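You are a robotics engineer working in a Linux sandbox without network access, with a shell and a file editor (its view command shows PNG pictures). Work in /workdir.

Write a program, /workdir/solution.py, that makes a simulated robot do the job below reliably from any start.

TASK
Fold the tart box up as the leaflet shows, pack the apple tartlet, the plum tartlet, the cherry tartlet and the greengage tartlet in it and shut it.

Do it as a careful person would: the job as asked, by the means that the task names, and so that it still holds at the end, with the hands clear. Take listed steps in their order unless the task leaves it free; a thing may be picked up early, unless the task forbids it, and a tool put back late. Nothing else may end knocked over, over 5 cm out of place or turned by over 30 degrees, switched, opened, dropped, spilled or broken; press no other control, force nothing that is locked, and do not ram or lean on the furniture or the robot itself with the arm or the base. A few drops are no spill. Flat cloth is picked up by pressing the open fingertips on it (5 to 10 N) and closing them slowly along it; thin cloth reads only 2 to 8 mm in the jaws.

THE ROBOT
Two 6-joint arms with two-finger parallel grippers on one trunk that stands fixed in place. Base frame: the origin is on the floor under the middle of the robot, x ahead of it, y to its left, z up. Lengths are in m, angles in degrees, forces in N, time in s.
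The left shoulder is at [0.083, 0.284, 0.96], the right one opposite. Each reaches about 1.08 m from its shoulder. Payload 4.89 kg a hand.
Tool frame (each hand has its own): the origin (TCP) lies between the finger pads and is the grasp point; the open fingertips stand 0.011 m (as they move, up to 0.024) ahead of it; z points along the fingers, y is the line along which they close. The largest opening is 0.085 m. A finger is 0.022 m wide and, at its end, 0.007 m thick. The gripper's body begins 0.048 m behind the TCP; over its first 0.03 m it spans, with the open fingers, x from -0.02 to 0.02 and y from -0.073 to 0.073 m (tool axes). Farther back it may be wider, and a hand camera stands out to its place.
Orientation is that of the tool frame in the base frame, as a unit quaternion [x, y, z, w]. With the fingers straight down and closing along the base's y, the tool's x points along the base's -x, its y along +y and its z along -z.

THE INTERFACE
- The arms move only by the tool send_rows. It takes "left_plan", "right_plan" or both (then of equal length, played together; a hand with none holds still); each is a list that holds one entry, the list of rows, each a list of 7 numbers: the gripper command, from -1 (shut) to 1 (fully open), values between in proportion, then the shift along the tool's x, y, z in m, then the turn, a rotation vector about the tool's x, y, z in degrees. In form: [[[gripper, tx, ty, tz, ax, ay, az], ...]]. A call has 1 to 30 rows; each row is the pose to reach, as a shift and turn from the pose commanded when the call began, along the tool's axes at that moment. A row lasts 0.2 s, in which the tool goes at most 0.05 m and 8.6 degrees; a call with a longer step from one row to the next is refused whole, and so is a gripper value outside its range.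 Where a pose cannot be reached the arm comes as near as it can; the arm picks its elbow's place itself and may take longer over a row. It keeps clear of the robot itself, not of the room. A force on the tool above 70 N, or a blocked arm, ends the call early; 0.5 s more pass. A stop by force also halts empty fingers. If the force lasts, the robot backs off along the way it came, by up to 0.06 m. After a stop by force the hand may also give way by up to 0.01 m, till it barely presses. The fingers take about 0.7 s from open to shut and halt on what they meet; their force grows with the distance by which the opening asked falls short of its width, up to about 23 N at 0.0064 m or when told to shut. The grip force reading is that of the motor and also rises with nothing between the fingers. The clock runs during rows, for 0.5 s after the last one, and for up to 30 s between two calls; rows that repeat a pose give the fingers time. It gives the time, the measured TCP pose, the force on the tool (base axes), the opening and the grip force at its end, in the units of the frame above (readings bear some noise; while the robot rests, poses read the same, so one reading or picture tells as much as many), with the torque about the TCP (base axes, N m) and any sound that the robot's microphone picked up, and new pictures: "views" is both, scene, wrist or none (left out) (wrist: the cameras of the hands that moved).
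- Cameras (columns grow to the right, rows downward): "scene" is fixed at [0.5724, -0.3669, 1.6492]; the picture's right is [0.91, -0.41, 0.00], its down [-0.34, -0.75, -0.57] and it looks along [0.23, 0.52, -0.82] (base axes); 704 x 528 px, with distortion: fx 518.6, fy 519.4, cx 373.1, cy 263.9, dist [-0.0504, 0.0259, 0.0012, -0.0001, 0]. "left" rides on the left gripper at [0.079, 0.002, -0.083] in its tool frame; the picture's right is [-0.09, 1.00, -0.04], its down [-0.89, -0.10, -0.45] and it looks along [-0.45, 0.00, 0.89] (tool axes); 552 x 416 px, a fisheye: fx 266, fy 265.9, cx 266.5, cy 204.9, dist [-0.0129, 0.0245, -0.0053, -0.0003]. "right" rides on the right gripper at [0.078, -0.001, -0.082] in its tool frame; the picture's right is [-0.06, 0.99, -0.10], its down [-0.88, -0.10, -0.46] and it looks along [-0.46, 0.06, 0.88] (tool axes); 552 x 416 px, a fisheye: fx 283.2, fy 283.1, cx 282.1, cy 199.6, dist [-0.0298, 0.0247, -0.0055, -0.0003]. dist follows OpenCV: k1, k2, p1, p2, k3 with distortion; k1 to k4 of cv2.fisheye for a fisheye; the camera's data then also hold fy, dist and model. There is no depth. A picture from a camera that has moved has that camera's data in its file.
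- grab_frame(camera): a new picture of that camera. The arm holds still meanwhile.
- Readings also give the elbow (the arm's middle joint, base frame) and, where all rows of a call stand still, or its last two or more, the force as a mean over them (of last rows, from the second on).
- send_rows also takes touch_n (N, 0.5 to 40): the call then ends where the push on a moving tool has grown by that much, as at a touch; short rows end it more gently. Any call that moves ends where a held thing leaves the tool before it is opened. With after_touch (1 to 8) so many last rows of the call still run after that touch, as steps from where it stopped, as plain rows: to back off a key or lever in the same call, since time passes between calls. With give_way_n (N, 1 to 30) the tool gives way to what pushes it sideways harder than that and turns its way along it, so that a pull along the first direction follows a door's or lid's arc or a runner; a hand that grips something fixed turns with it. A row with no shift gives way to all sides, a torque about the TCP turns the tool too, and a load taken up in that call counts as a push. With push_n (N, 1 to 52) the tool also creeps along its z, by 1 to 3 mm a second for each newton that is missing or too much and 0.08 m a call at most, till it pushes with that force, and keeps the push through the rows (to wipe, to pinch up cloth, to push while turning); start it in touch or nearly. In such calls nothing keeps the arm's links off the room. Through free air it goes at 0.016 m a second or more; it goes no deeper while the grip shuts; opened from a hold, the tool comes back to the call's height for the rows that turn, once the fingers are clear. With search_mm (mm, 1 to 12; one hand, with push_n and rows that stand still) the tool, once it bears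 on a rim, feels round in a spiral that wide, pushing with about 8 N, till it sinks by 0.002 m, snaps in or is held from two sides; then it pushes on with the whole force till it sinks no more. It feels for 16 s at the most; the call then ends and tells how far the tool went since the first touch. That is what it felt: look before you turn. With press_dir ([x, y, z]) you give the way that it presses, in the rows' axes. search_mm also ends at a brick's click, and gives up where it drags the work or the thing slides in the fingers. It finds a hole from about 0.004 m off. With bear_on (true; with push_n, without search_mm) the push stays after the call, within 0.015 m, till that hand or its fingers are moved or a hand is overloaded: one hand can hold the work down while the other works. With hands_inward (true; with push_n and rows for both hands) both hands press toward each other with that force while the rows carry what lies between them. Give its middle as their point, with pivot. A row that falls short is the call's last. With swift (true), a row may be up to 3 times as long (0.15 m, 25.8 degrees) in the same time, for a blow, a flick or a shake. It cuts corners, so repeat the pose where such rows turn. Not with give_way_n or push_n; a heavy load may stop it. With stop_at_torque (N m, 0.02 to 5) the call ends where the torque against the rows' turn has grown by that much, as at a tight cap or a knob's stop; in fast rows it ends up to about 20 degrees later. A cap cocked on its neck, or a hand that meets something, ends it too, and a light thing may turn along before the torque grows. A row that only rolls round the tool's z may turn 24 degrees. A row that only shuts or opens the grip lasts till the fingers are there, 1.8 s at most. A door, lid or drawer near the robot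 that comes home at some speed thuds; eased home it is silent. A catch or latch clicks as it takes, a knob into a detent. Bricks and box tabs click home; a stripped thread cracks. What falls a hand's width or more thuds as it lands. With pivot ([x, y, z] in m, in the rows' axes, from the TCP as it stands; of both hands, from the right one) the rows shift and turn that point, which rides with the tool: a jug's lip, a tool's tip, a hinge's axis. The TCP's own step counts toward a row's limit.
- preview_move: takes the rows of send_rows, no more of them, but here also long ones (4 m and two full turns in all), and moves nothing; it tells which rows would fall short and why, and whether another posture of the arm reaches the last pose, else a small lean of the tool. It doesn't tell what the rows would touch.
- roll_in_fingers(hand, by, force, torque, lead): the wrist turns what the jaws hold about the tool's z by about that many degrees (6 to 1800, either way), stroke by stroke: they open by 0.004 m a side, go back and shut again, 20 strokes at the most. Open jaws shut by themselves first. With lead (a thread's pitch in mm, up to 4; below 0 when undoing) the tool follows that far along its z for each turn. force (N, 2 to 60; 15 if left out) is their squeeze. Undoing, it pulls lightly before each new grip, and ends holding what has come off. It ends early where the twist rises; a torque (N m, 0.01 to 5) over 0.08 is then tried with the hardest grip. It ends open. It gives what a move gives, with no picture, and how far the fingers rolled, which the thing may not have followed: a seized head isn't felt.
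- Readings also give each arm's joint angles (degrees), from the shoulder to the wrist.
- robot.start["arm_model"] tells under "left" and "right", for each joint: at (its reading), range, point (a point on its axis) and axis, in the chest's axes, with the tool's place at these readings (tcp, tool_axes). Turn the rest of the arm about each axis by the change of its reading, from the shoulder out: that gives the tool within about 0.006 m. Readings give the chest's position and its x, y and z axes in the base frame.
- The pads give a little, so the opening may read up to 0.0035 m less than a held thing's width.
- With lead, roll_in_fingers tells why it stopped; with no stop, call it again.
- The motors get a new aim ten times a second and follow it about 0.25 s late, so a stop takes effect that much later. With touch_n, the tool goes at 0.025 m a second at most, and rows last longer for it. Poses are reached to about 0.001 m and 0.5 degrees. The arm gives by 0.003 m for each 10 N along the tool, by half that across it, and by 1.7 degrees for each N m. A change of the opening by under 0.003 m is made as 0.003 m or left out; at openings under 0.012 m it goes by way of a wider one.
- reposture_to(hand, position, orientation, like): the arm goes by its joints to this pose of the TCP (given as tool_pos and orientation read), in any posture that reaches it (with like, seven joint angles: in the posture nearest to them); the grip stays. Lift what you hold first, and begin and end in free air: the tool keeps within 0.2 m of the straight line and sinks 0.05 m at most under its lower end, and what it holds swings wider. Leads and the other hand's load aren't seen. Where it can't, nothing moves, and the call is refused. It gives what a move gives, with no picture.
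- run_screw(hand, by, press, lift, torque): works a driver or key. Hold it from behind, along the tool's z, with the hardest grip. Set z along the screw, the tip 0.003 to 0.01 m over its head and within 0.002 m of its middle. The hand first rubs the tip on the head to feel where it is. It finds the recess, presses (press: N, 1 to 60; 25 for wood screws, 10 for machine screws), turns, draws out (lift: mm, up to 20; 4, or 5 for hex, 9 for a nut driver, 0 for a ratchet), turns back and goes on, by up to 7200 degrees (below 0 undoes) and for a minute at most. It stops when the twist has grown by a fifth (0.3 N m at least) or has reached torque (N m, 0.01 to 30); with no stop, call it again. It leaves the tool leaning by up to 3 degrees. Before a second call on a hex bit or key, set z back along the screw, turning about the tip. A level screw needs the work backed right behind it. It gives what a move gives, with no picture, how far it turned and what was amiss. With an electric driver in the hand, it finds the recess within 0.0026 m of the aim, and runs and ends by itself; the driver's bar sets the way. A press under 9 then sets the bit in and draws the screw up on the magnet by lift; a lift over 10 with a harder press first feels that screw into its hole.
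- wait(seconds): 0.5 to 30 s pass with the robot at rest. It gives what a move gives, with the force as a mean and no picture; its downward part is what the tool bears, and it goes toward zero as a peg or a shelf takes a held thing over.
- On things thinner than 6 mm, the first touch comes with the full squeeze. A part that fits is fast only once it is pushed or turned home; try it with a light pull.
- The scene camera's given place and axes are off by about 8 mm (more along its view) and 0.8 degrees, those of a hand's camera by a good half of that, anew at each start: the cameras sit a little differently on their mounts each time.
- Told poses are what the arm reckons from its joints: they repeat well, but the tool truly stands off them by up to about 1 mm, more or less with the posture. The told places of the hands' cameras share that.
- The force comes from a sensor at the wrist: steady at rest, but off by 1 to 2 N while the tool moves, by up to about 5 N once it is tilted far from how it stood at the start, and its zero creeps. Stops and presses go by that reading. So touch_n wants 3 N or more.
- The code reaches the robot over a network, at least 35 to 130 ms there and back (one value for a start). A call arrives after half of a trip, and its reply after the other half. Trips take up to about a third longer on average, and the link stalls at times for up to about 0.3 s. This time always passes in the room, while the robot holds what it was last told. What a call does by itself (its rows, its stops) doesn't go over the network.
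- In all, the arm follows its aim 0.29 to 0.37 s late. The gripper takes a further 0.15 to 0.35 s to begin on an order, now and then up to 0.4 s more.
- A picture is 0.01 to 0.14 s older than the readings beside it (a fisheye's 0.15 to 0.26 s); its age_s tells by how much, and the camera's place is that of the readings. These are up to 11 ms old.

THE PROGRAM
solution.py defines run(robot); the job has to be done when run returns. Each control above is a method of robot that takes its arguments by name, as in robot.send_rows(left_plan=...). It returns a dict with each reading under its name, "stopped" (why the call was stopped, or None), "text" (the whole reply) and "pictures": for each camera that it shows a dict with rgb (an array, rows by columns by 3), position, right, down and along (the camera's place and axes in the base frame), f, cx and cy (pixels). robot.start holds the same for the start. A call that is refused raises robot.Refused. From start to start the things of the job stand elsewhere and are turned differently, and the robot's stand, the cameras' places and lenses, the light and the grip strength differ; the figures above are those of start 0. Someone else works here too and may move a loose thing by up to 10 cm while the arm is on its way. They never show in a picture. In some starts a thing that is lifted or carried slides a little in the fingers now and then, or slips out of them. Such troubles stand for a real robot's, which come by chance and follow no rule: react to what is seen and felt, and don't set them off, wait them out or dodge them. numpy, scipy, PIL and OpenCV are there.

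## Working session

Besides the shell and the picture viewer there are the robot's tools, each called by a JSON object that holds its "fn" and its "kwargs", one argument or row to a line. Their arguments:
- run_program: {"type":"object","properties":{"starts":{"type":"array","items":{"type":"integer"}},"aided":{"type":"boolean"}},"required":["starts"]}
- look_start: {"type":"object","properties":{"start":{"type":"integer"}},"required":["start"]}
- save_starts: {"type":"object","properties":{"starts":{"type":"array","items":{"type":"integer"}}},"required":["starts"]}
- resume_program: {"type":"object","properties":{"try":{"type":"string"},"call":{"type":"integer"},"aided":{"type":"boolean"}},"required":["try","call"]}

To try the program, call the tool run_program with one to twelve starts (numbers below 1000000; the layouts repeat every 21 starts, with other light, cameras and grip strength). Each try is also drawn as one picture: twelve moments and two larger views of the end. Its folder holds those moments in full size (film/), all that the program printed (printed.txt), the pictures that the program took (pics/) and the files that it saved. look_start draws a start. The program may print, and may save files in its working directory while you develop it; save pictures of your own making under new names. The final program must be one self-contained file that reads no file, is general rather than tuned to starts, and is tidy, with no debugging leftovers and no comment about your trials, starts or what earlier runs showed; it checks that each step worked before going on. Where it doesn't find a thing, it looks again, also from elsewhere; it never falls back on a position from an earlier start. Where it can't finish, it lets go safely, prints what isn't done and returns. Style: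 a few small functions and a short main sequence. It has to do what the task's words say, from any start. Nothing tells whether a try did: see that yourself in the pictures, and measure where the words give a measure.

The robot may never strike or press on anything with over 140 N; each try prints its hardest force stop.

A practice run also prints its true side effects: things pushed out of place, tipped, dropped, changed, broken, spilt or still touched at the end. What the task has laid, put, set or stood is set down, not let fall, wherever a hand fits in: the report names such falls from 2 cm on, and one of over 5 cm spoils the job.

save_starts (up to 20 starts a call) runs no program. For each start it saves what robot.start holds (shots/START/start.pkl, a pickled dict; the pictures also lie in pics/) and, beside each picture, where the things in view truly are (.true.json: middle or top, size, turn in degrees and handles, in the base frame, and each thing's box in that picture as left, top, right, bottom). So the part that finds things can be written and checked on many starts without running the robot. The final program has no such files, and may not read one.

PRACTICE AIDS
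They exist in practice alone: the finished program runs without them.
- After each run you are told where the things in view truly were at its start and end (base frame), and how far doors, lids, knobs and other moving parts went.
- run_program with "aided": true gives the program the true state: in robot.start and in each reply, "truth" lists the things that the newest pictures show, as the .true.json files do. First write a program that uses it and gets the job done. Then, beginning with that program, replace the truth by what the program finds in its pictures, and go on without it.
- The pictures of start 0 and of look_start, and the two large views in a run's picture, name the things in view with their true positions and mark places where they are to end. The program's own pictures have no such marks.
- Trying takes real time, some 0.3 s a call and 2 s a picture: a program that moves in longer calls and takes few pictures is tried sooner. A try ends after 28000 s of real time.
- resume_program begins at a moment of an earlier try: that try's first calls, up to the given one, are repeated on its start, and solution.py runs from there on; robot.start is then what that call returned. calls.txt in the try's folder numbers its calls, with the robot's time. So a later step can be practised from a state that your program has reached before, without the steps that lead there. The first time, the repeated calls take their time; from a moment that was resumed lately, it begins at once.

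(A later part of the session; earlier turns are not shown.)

```bash
cd /workdir && sed -n 800,1082p solution.py
```

```text
def fold_ear(hand, box, side, end, lean):
    """Folds an ear in, and then nudges its side upright again."""
    def behind(a):
        gap = 11 * abs(sin(a)) + 9 * abs(cos(a)) + CARD / 2
        return box.pose(side * (81 - 42 * sin(a) + gap * cos(a)), end * (80.7 + 42 * cos(a) + gap * sin(a)), 14,
                        end * 90, 0, end * lean)

    hand.hover(raised(behind(-45), 70), behind(-45), width=0)
    hand.move(*map(behind, np.linspace(-30, 148, 16)), dwell=2)
    hand.wait(5)
    hand.move(*map(behind, np.linspace(148, 65, 5)))
    hand.move(*(box.pose(side * x, end * y, z, end * 90, 0, end * lean)
                for x, y, z in ((104, 105, 30), (104, 70, 30), (87, 70, 30), (87, 70, 30), (96, 70, 30), (96, 70, 84))),
              step=12)


def ear_is_folded(view, box, side, end):
    """Whether the ear's cut edge shows as a dark line across the light card."""
    light = brightness(view.colours(box.world(grid((52, 76), (66, 98), 47, 0.5) * [side, end, 1])))
    dips = np.nan_to_num(gaussian_filter1d(light, 6, axis=1) - gaussian_filter1d(light, 1, axis=1)).max(1)
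    return dips.mean() > 0.06


def fold_ear_pair(hand, box, end, lean):
    sides = (1, -1)
    for _ in range(3):
        for side in sides:
            fold_ear(hand, box, side, end, lean)
        view = hand.look(hand.viewpoint(box.pose(0, end * 84, 47, end * 90, 0, end * lean), 170))
        sides = [side for side in sides if not ear_is_folded(view, box, side, end)]
        if not sides:
            return
    raise Trouble("an ear does not stay folded")


def hold_base(bench):
    """The left hand finds the box by its lid and holds it down between the sides."""
    bench.locate(bench.left, LID, bench.box.pose(0, 230, 0, 90), 260)
    bench.left.hover(bench.box.pose(0, 42, 90, 90, 0, 22))
    bench.left.pin(bench.box.pose(0, 42, CARD, 90, 0, 22))


def fold_ears(bench):
    """Folds the back ears with the left hand, changes the hold, and folds the front ears with the right."""
    left, right = bench.left, bench.right
    bench.locate(left, LID, bench.box.pose(0, 230, 0, 90), 240)
    fold_ear_pair(left, bench.box, 1, 5)
    left.move(bench.box.pose(0, 150, 130, 90, 0, 22))
    right.hover(raised(right.pose, 100), bench.box.pose(0, -150, 110, 180, 0, -20))
    hold_base(bench)
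    fold_ear_pair(right, bench.box, -1, 12)


def edge_at(box, y, z, lean, x=0, width=0):
    """The pose that puts the leading edge of the fingertips, leaning along y, at this place."""
    half = width / 2 + 7
    return box.pose(x, y + np.sign(lean) * half * cos(lean), z - half * abs(sin(lean)), 180, 0, lean)


def tip_inner_wall(hand, box):
    """One finger lifts the inner wall and tips it in over the ears; the other stands the front wall up."""
    def under(a, width):
        y, z = [-84, 0] + max(94 - a / 4, 82) * heading(180 - a)
        return edge_at(box, y, z, np.interp(a, [8, 50, 86], [-30, -20, -42]), 45, width)

    hand.hover(edge_at(box, -198, 90, -20, 45), edge_at(box, -198, 13, -28, 45), width=0)
    hand.move(*(under(a, 0) for a in range(8, 51, 6)), step=10)
    hand.move(under(50, 40), width=40, dwell=4)
    hand.move(*(under(a, 40) for a in range(56, 93, 6)),
              *(edge_at(box, y, z, -42, 45, 40) for y, z in ((-62, 76), (-51, 68), (-50, 63))), step=8, dwell=2)


def raise_front(bench):
    """The right hand starts the inner wall's crease and raises the front; the left takes the inner wall over."""
    left, right = bench.left, bench.right
    bench.locate(right, FRONT, bench.box.pose(0, -165, 0, 180, 0, -10), 200)
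    pry_up(right, bench.box.at(0, -142, -90), 48.5, 0, 80)
    for _ in range(3):
        box = bench.box
        tip_inner_wall(right, box)
        left.hover(raised(left.pose, 80), edge_at(box, -20, 95, 42))
        left.move(edge_at(box, -48, 90, 42))
        left.move(edge_at(box, -48, 56, 42), step=6)
        right.move(shifted(right.pose, box.axes @ [0, -30, 30]), edge_at(box, -125, 85, -42))
        if left.force[2] > 0.8:
            return
        left.move(edge_at(box, -20, 60, 42), box.pose(0, 150, 130, 90, 0, 22))
        hold_base(bench)
    raise Trouble("the inner wall springs back")


def seat_inner_wall(bench, path):
    """The right hand backs the front wall; the left rolls the inner wall down and holds its tabs over the slots."""
    left, right, box = bench.left, bench.right, bench.box
    right.hover(edge_at(box, -125, 75, -42), width=0)
    right.hover(edge_at(box, -115, 42, -42))
    right.move(edge_at(box, -85.5, 42, -42), step=8)
    for y, z in path:
        if not left.move(edge_at(box, y, z, 42), step=4, dwell=1, touch_n=40):
            raise Trouble("the inner wall is caught on an ear")
    left.press(box.axes @ [0, -0.3, -0.95], 35)
    right.move(edge_at(box, -105, 45, -42), step=5)
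    right.hover(edge_at(box, -105, 80, -30, -48), box.pose(-48, -84, 80, 180, 0, -4))
    bench.box = box.at(0, box.local(left.tip)[1] + 70)


def press_tabs_home(hand, box):
    hand.move(box.pose(-48, -79, 58, 180, 0, -4), dwell=2)
    for force in (20, 40, 56):
        hand.press(-UP, force)
        if box.local(hand.tip)[2] < 45:
            raise Trouble("the front wall has given way")
    hand.wait(3)
    hand.move(box.pose(-48, -81, 80, 180, 0, -4), step=12)


def roll_inner_wall(bench):
    left, path = bench.left, [(-53, 40), (-59, 28), (-68, 19), (-76, 14), (-84, 10)]
    for part in (path, path[-2:], path[-2:]):
        seat_inner_wall(bench, part)
        press_tabs_home(bench.right, bench.box)
        if bench.link.clicks >= 2:
            left.move(edge_at(bench.box, -72, 15, 42), step=8)
            left.hover(edge_at(bench.box, -30, 30, 42), edge_at(bench.box, -20, 110, 42))
            return
    raise Trouble("the tabs do not click home")


# ---------------------------------------------------------------- the back wall and the lid

BACK_CREASE = np.array([84, CARD / 2])


def rocked(y, z, angle):
    """Where a point of the tray gets to when the tray rocks up on its back crease."""
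    return BACK_CREASE + turn(-UP * angle)[:2, :2] @ ([y, z] - BACK_CREASE)


def against(box, point, facing, lean):
    """The pose in which the shut fingers touch, at this y and z, a face that is turned this way."""
    return box.pose(0, *(point + 7 * abs(cos(facing + lean)) * heading(facing)), 180, 0, lean)


def find_tray(bench):
    """Finds the tray by its rim, and looks again from right above if it has moved."""
    for _ in range(3):
        box = bench.box
        view = bench.locate(bench.right, TRAY, box.pose(0, -10, 50, 270, 0, -10), 210)
        if np.linalg.norm(bench.box.origin - box.origin) < 15:
            break
    return view


def shift_tray(bench, choose_place):
    """Carries the tray by its near side wall to the chosen place."""
    hand = bench.right

    def grip(box, height):
        return box.pose(-79, 12, 32 + height, 270, 0, -25)

    for _ in range(4):
        find_tray(bench)
        box, goal = bench.box, choose_place(bench)
        if np.linalg.norm(goal.origin - box.origin) < 6 and abs(goal.yaw - box.yaw) < 1.5:
            return
        hand.hover(grip(box, 60), grip(box, 32), width=30)
        if hand.move(grip(box, 0), touch_n=6):
            hand.move(width=0, dwell=4)
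            if hand.read("opening") > 0.001:
                hand.move(grip(box, 6), grip(goal, 6), grip(goal, 0), step=12, dwell=2)
                bench.box = goal
        hand.move(width=30, dwell=3)
        hand.move(raised(hand.pose, 60))
    raise Trouble("the tray could not be moved")


def raise_back(bench):
    """The left hand holds the back wall flat while the right rolls the tray up square to it."""
    left, right = bench.left, bench.right
    left.move(bench.box.pose(0, 260, 120, 180, 0, 45), width=0)
    shift_tray(bench, packing_place)
    box = bench.box
    right.hover(edge_at(box, -100, 90, -42), edge_at(box, -97, 38, -42))
    left.hover(box.pose(0, 160, 70, 180, 0, 45), box.pose(0, 126, 25, 180, 0, 45))
    left.pin(box.pose(0, 120, CARD, 180, 0, 45))
    right.move(edge_at(box, -85, 38, -42), step=4, dwell=2)
    right.press(box.axes[:, 1], 5)
    y = box.local(right.pose[:3])[1] + 7 * cos(42)
    arc = [against(box, rocked(y, 38, a), 180 - a, -42 + a / 4) for a in range(0, 91, 3)]
    right.move(*arc, dwell=2)
    folded = right.press(-UP, 5)
    right.move(*arc[:12:-1], edge_at(box, *rocked(y - 12, 38, 30), -35), edge_at(box, *rocked(y - 50, 38, 30), -35))
    left.move(raised(left.pose, 16), step=4)
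    left.hover(box.pose(0, 120, 50, 180, 0, 15), box.pose(0, 120, 200, 180, 0, 15), step=12)
    if not folded:
        raise Trouble("the back wall was not folded")


def fold_lid_panels(bench):
    """The right hand rocks the lid down onto the table and holds it; the left folds its wings and flap."""
    left, right, box = bench.left, bench.right, bench.box
    arc = [box.pose(0, *(BACK_CREASE + 94 * heading(a) + [0, 5]), 180, 0, -25) for a in range(55, 4, -5)]
    left.move(box.pose(-50, 360, 240, 90))
    right.hover(box.pose(0, -90, 190, 180, 0, -25), box.pose(0, 90, 190, 180, 0, -25), arc[0], width=0)
    right.move(*arc)
    right.pin(box.pose(0, 178, CARD, 180, 0, -25))
    bench.locate(left, LID, box.pose(0, 280, 0, 90), 260)
    for side in (1, -1):
        fold_panel(left, bench.box.at(side * 74.6, 215, 90 - side * 90), 43, side * 90, 158, side * 40)
    left.move(bench.box.pose(0, 350, 90, 90))
    fold_panel(left, bench.box.at(0, 293, 90), 44, 90, 122)
    left.move(bench.box.pose(0, 420, 140, 180, 0, 30))
    right.move(raised(right.pose, 16), step=4)
    right.hover(*(raised(pose, 10) for pose in arc[::-1]))
    right.move(*(box.pose(0, *rocked(-80, 58, a), 180, 0, -4) for a in range(54, -1, -6)))
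    right.press(-UP, 45)
    right.move(raised(right.pose, 50))


def on_lid(box, back, lid):
    """The pose that touches the outside of the lid, at these angles of the back wall and of the lid."""
    angle = back + lid
    point = BACK_CREASE + 51 * heading(back) + (130 - lid / 2) * heading(angle) + CARD / 2 * heading(angle - 90)
    return against(box, point, angle - 90, np.interp(angle, [70, 147], [60, 30]))


def spanning(box, slope):
    """The pose in which one open finger backs the back wall and the other holds the lid at this slope."""
    return box.pose(0, *([86, 38] + 40 * heading(170 - slope)), 180, 0, slope + 10)


def lower_lid(bench):
    """The right hand backs the front wall while the left swings the lid over till its wings are in."""
    left, right, box = bench.left, bench.right, bench.box
    swing = [on_lid(box, back, 0) for back in range(25, 89, 8)] + [on_lid(box, 89, lid) for lid in range(2, 59, 8)]
    start = shifted(swing[0], box.axes @ [0, 50, -5])
    left.hover(raised(start, 130), start, width=0)
    right.hover(edge_at(box, -130, 150, -42), edge_at(box, -105, 40, -42), width=0)
    right.move(edge_at(box, -87, 40, -42), step=8)
    if not left.move(*swing, touch_n=15):
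        raise Trouble("the lid's wings do not go in")
    left.move(width=80, dwell=4)
    left.move(box.pose(0, 62, 73, 180, 0, 30), spanning(box, 30), spanning(box, 23), step=8)


def tuck_flap(bench):
    """The right hand bends the flap in over the front wall, and the left presses the lid home."""
    left, right, box = bench.left, bench.right, bench.box
    right.move(edge_at(box, -115, 45, -42), edge_at(box, -115, 92, -42))
    right.move(*(edge_at(box, y, z, -42) for y, z in ((-84, 92), (-75, 86), (-66, 84), (-68, 68))), step=6)
    left.move(spanning(box, 12), touch_n=20)
    right.move(edge_at(box, -105, 70, -42), edge_at(box, -105, 40, -42), edge_at(box, -87, 40, -42), step=10)
    left.move(spanning(box, 5), spanning(box, -4), touch_n=15)
    left.wait(20)
    left.move(shifted(left.pose, box.axes @ [0, 10, 40]), step=8)
    left.move(box.pose(0, 100, 220, 180, 0, 20), box.pose(0, 300, 220, 180, 0, 45))
    right.move(edge_at(box, -130, 50, -42), edge_at(box, -140, 150, -42))


def lid_is_shut(bench):
    """Whether the lid's far and back edges, seen aslant, lie level with the rim."""
    hand, box = bench.right, bench.box
    view = hand.look(hand.viewpoint(box.pose(30, 0, 53, 180, -20, -10), 230))
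    lines = [(76, -70), (76, -10)], [(30, 84), (-30, 84)]
    shares = [edges(view, box, trace(line, 53), 7)[1].mean() for line in lines]
    return min(shares) > 0.5


def shut_lid(bench):
    shift_tray(bench, resting_place)
    for _ in range(3):
        lower_lid(bench)
        tuck_flap(bench)
        if lid_is_shut(bench):
            return
    raise Trouble("the lid springs open again")


# ---------------------------------------------------------------- the tartlets

RADIUS, HEIGHT = 29, 20
```

View /tmp/picks.png

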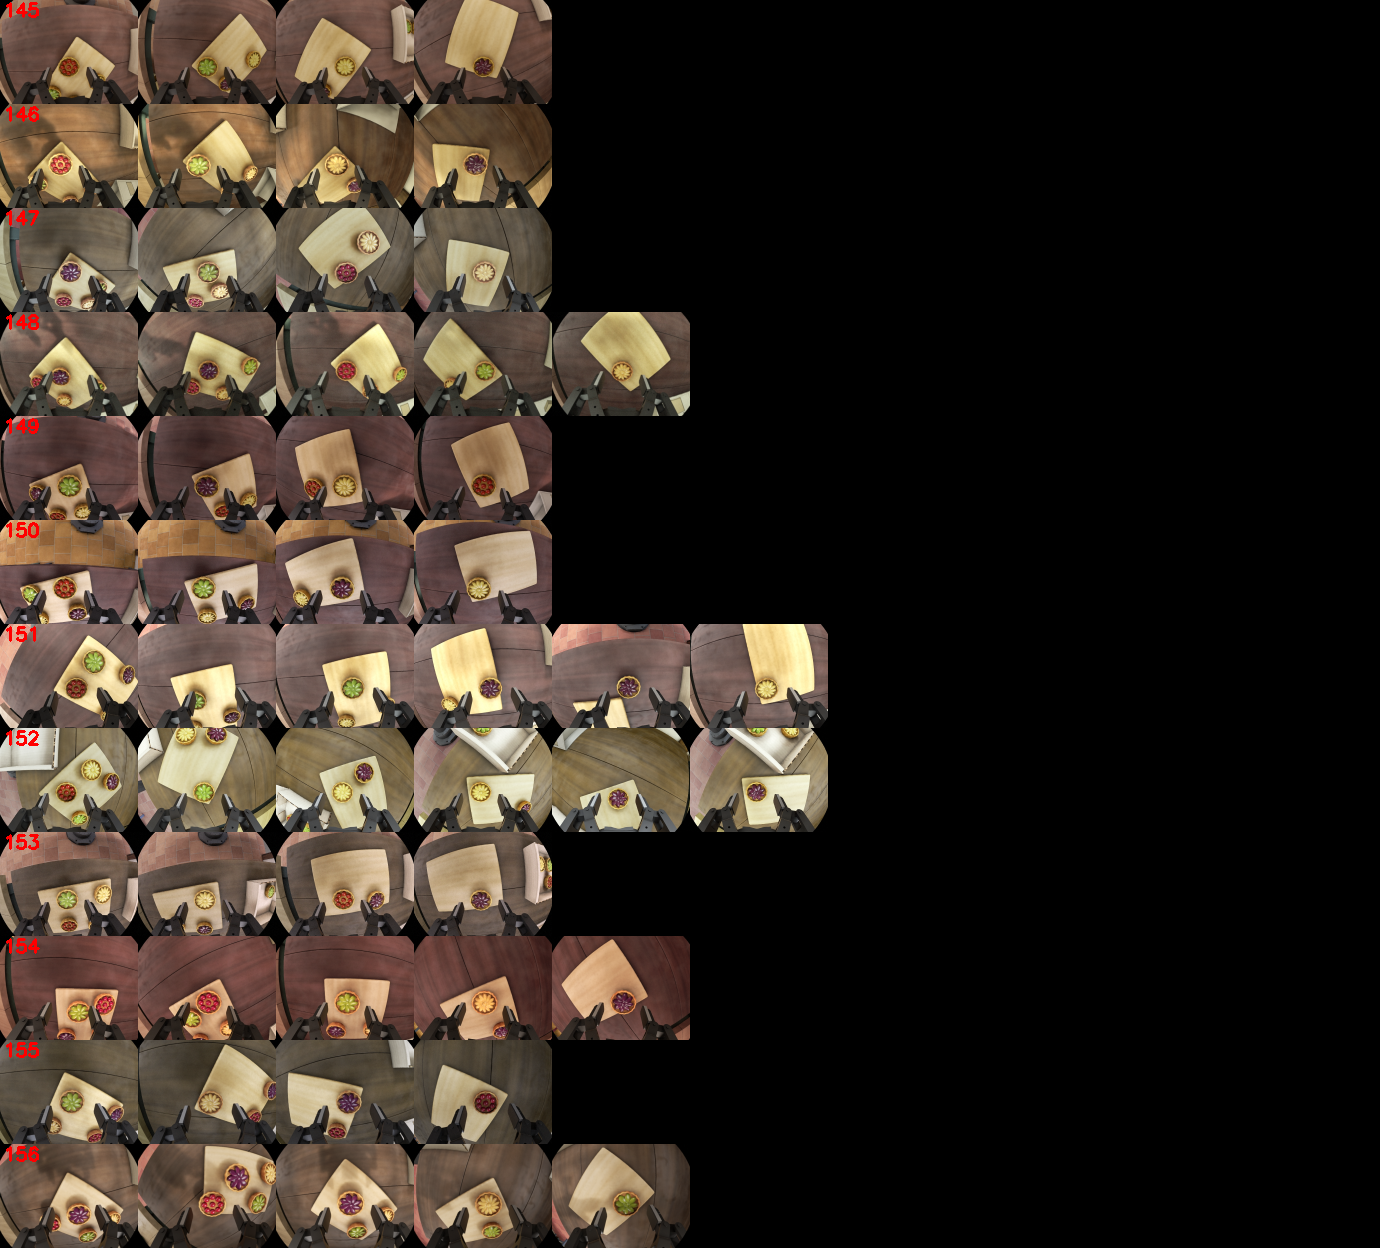

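```bash
cd /workdir && python - <<'E'
import cv2,numpy as np
S={148:[238,239,241,245,246,247],154:[233,234,235,239,241,242],156:[236,237,238,243,244,245],151:[252,253,254,259,260,261],1510:[305,306,307,320,321,322],152:[265,285,304,322,345,369]}
rows=[]
for s,ns in S.items():
    s=151 if s==1510 else s
    r=[]
    for n in ns:
        im=cv2.resize(cv2.imread(f'runs/110_start{s}/pics/{n:03d}_right.png'),(276,208),interpolation=cv2.INTER_AREA)
        cv2.putText(im,f'{s}:{n}',(3,16),0,.55,(0,0,255),2); r.append(im)
    rows.append(np.hstack(r))
cv2.imwrite('/tmp/extra.png',np.vstack(rows))
E
```

```text
(no output)
```

View /tmp/extra.png

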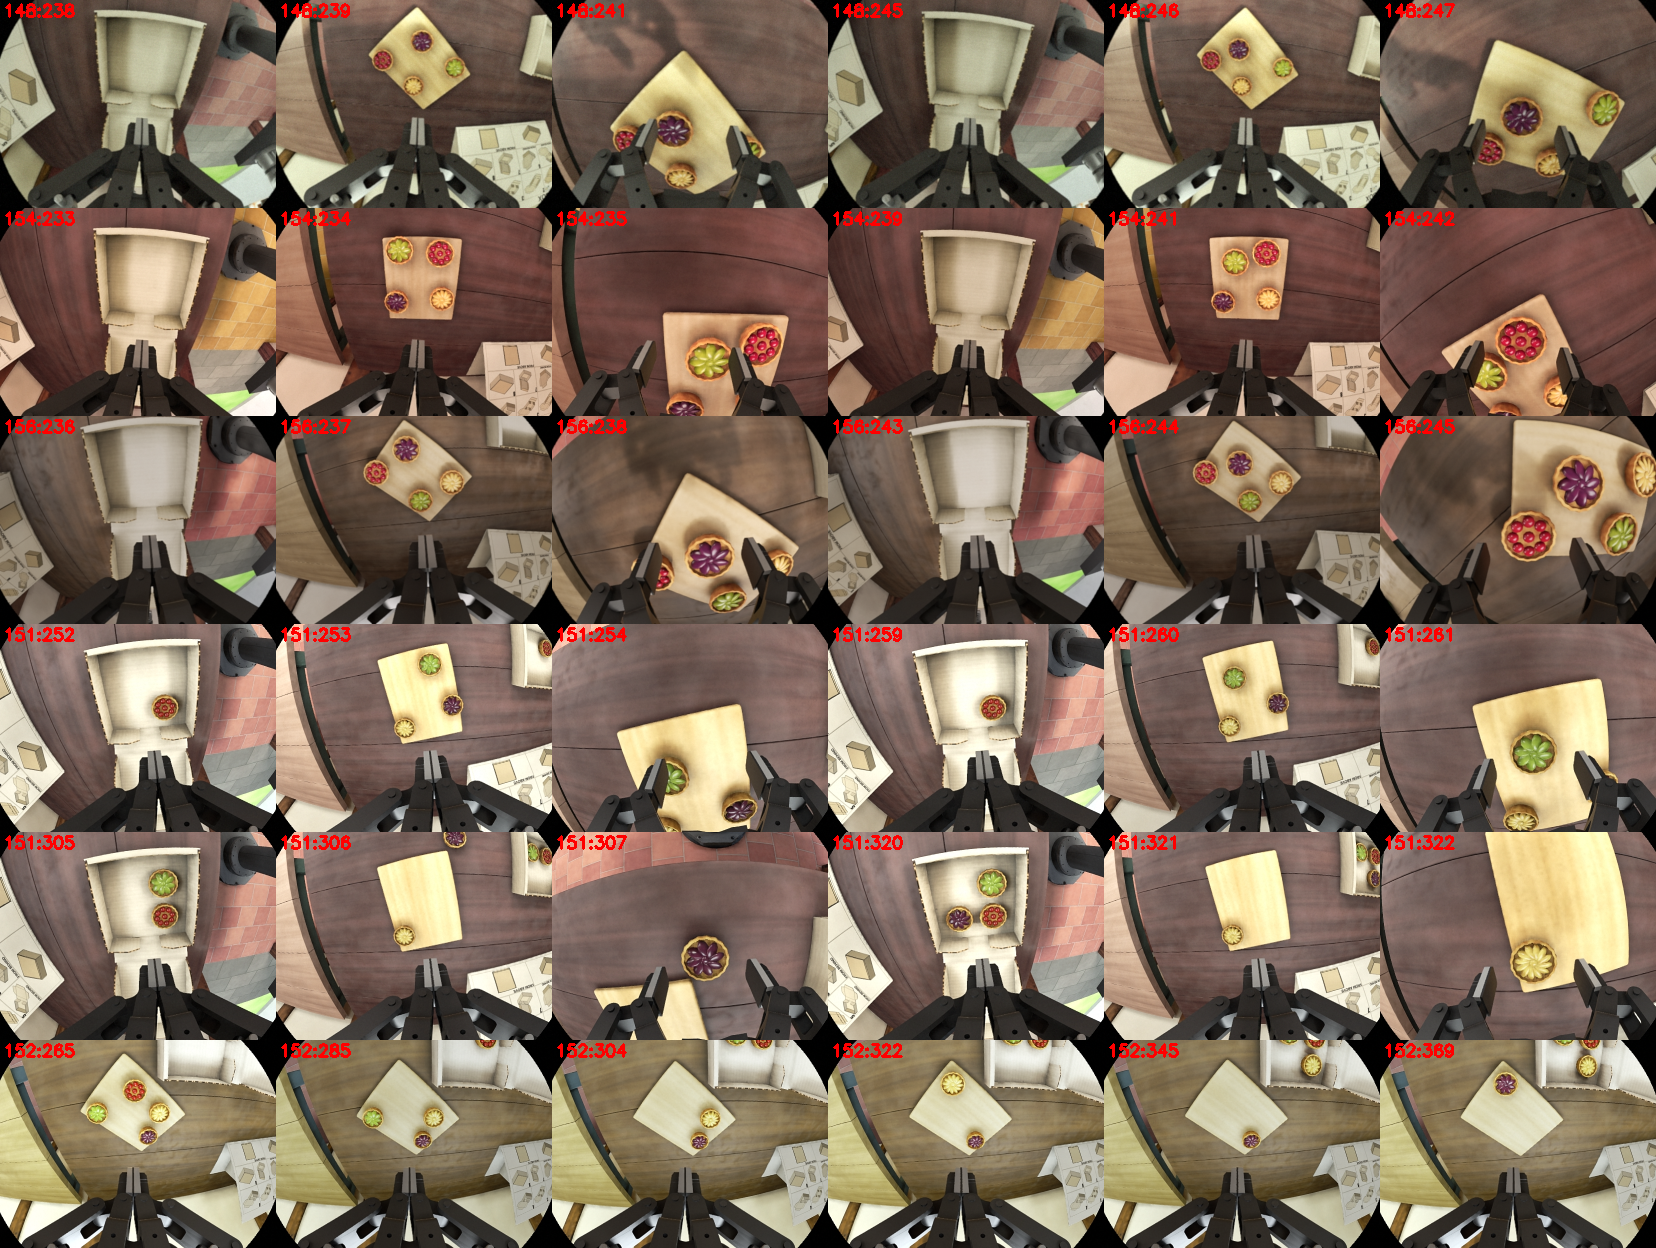

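View /workdir/runs/110_start151/film.png

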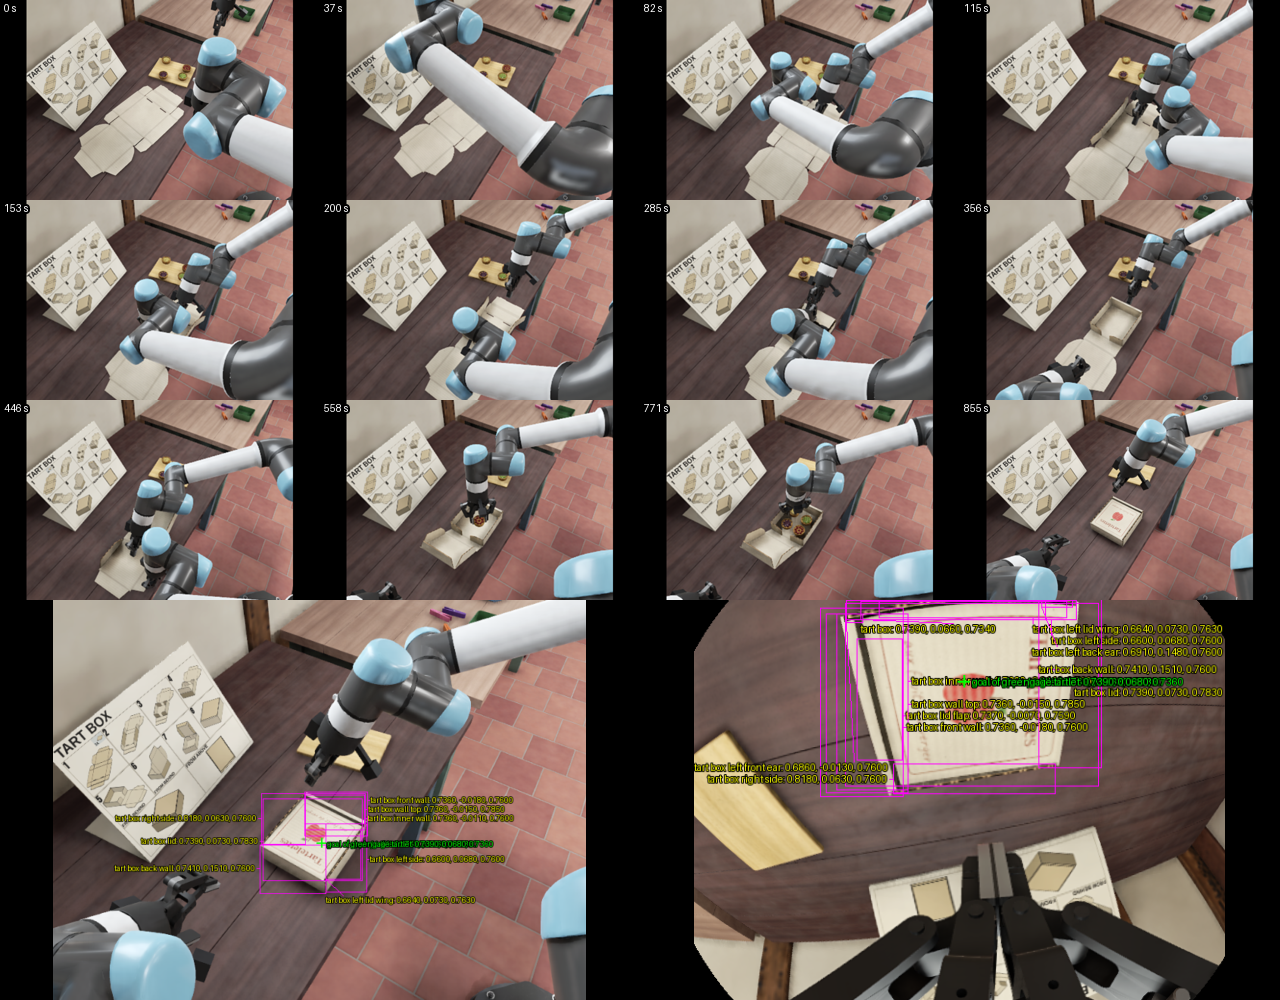

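```bash
cd /workdir && cmp solution.py runs/110_start156/solution.py && echo "solution.py is the file that was tried" && cat runs/110_*/printed.txt | sort | uniq -c
```

```text
solution.py is the file that was tried
     12 The box is folded, packed and shut.
```

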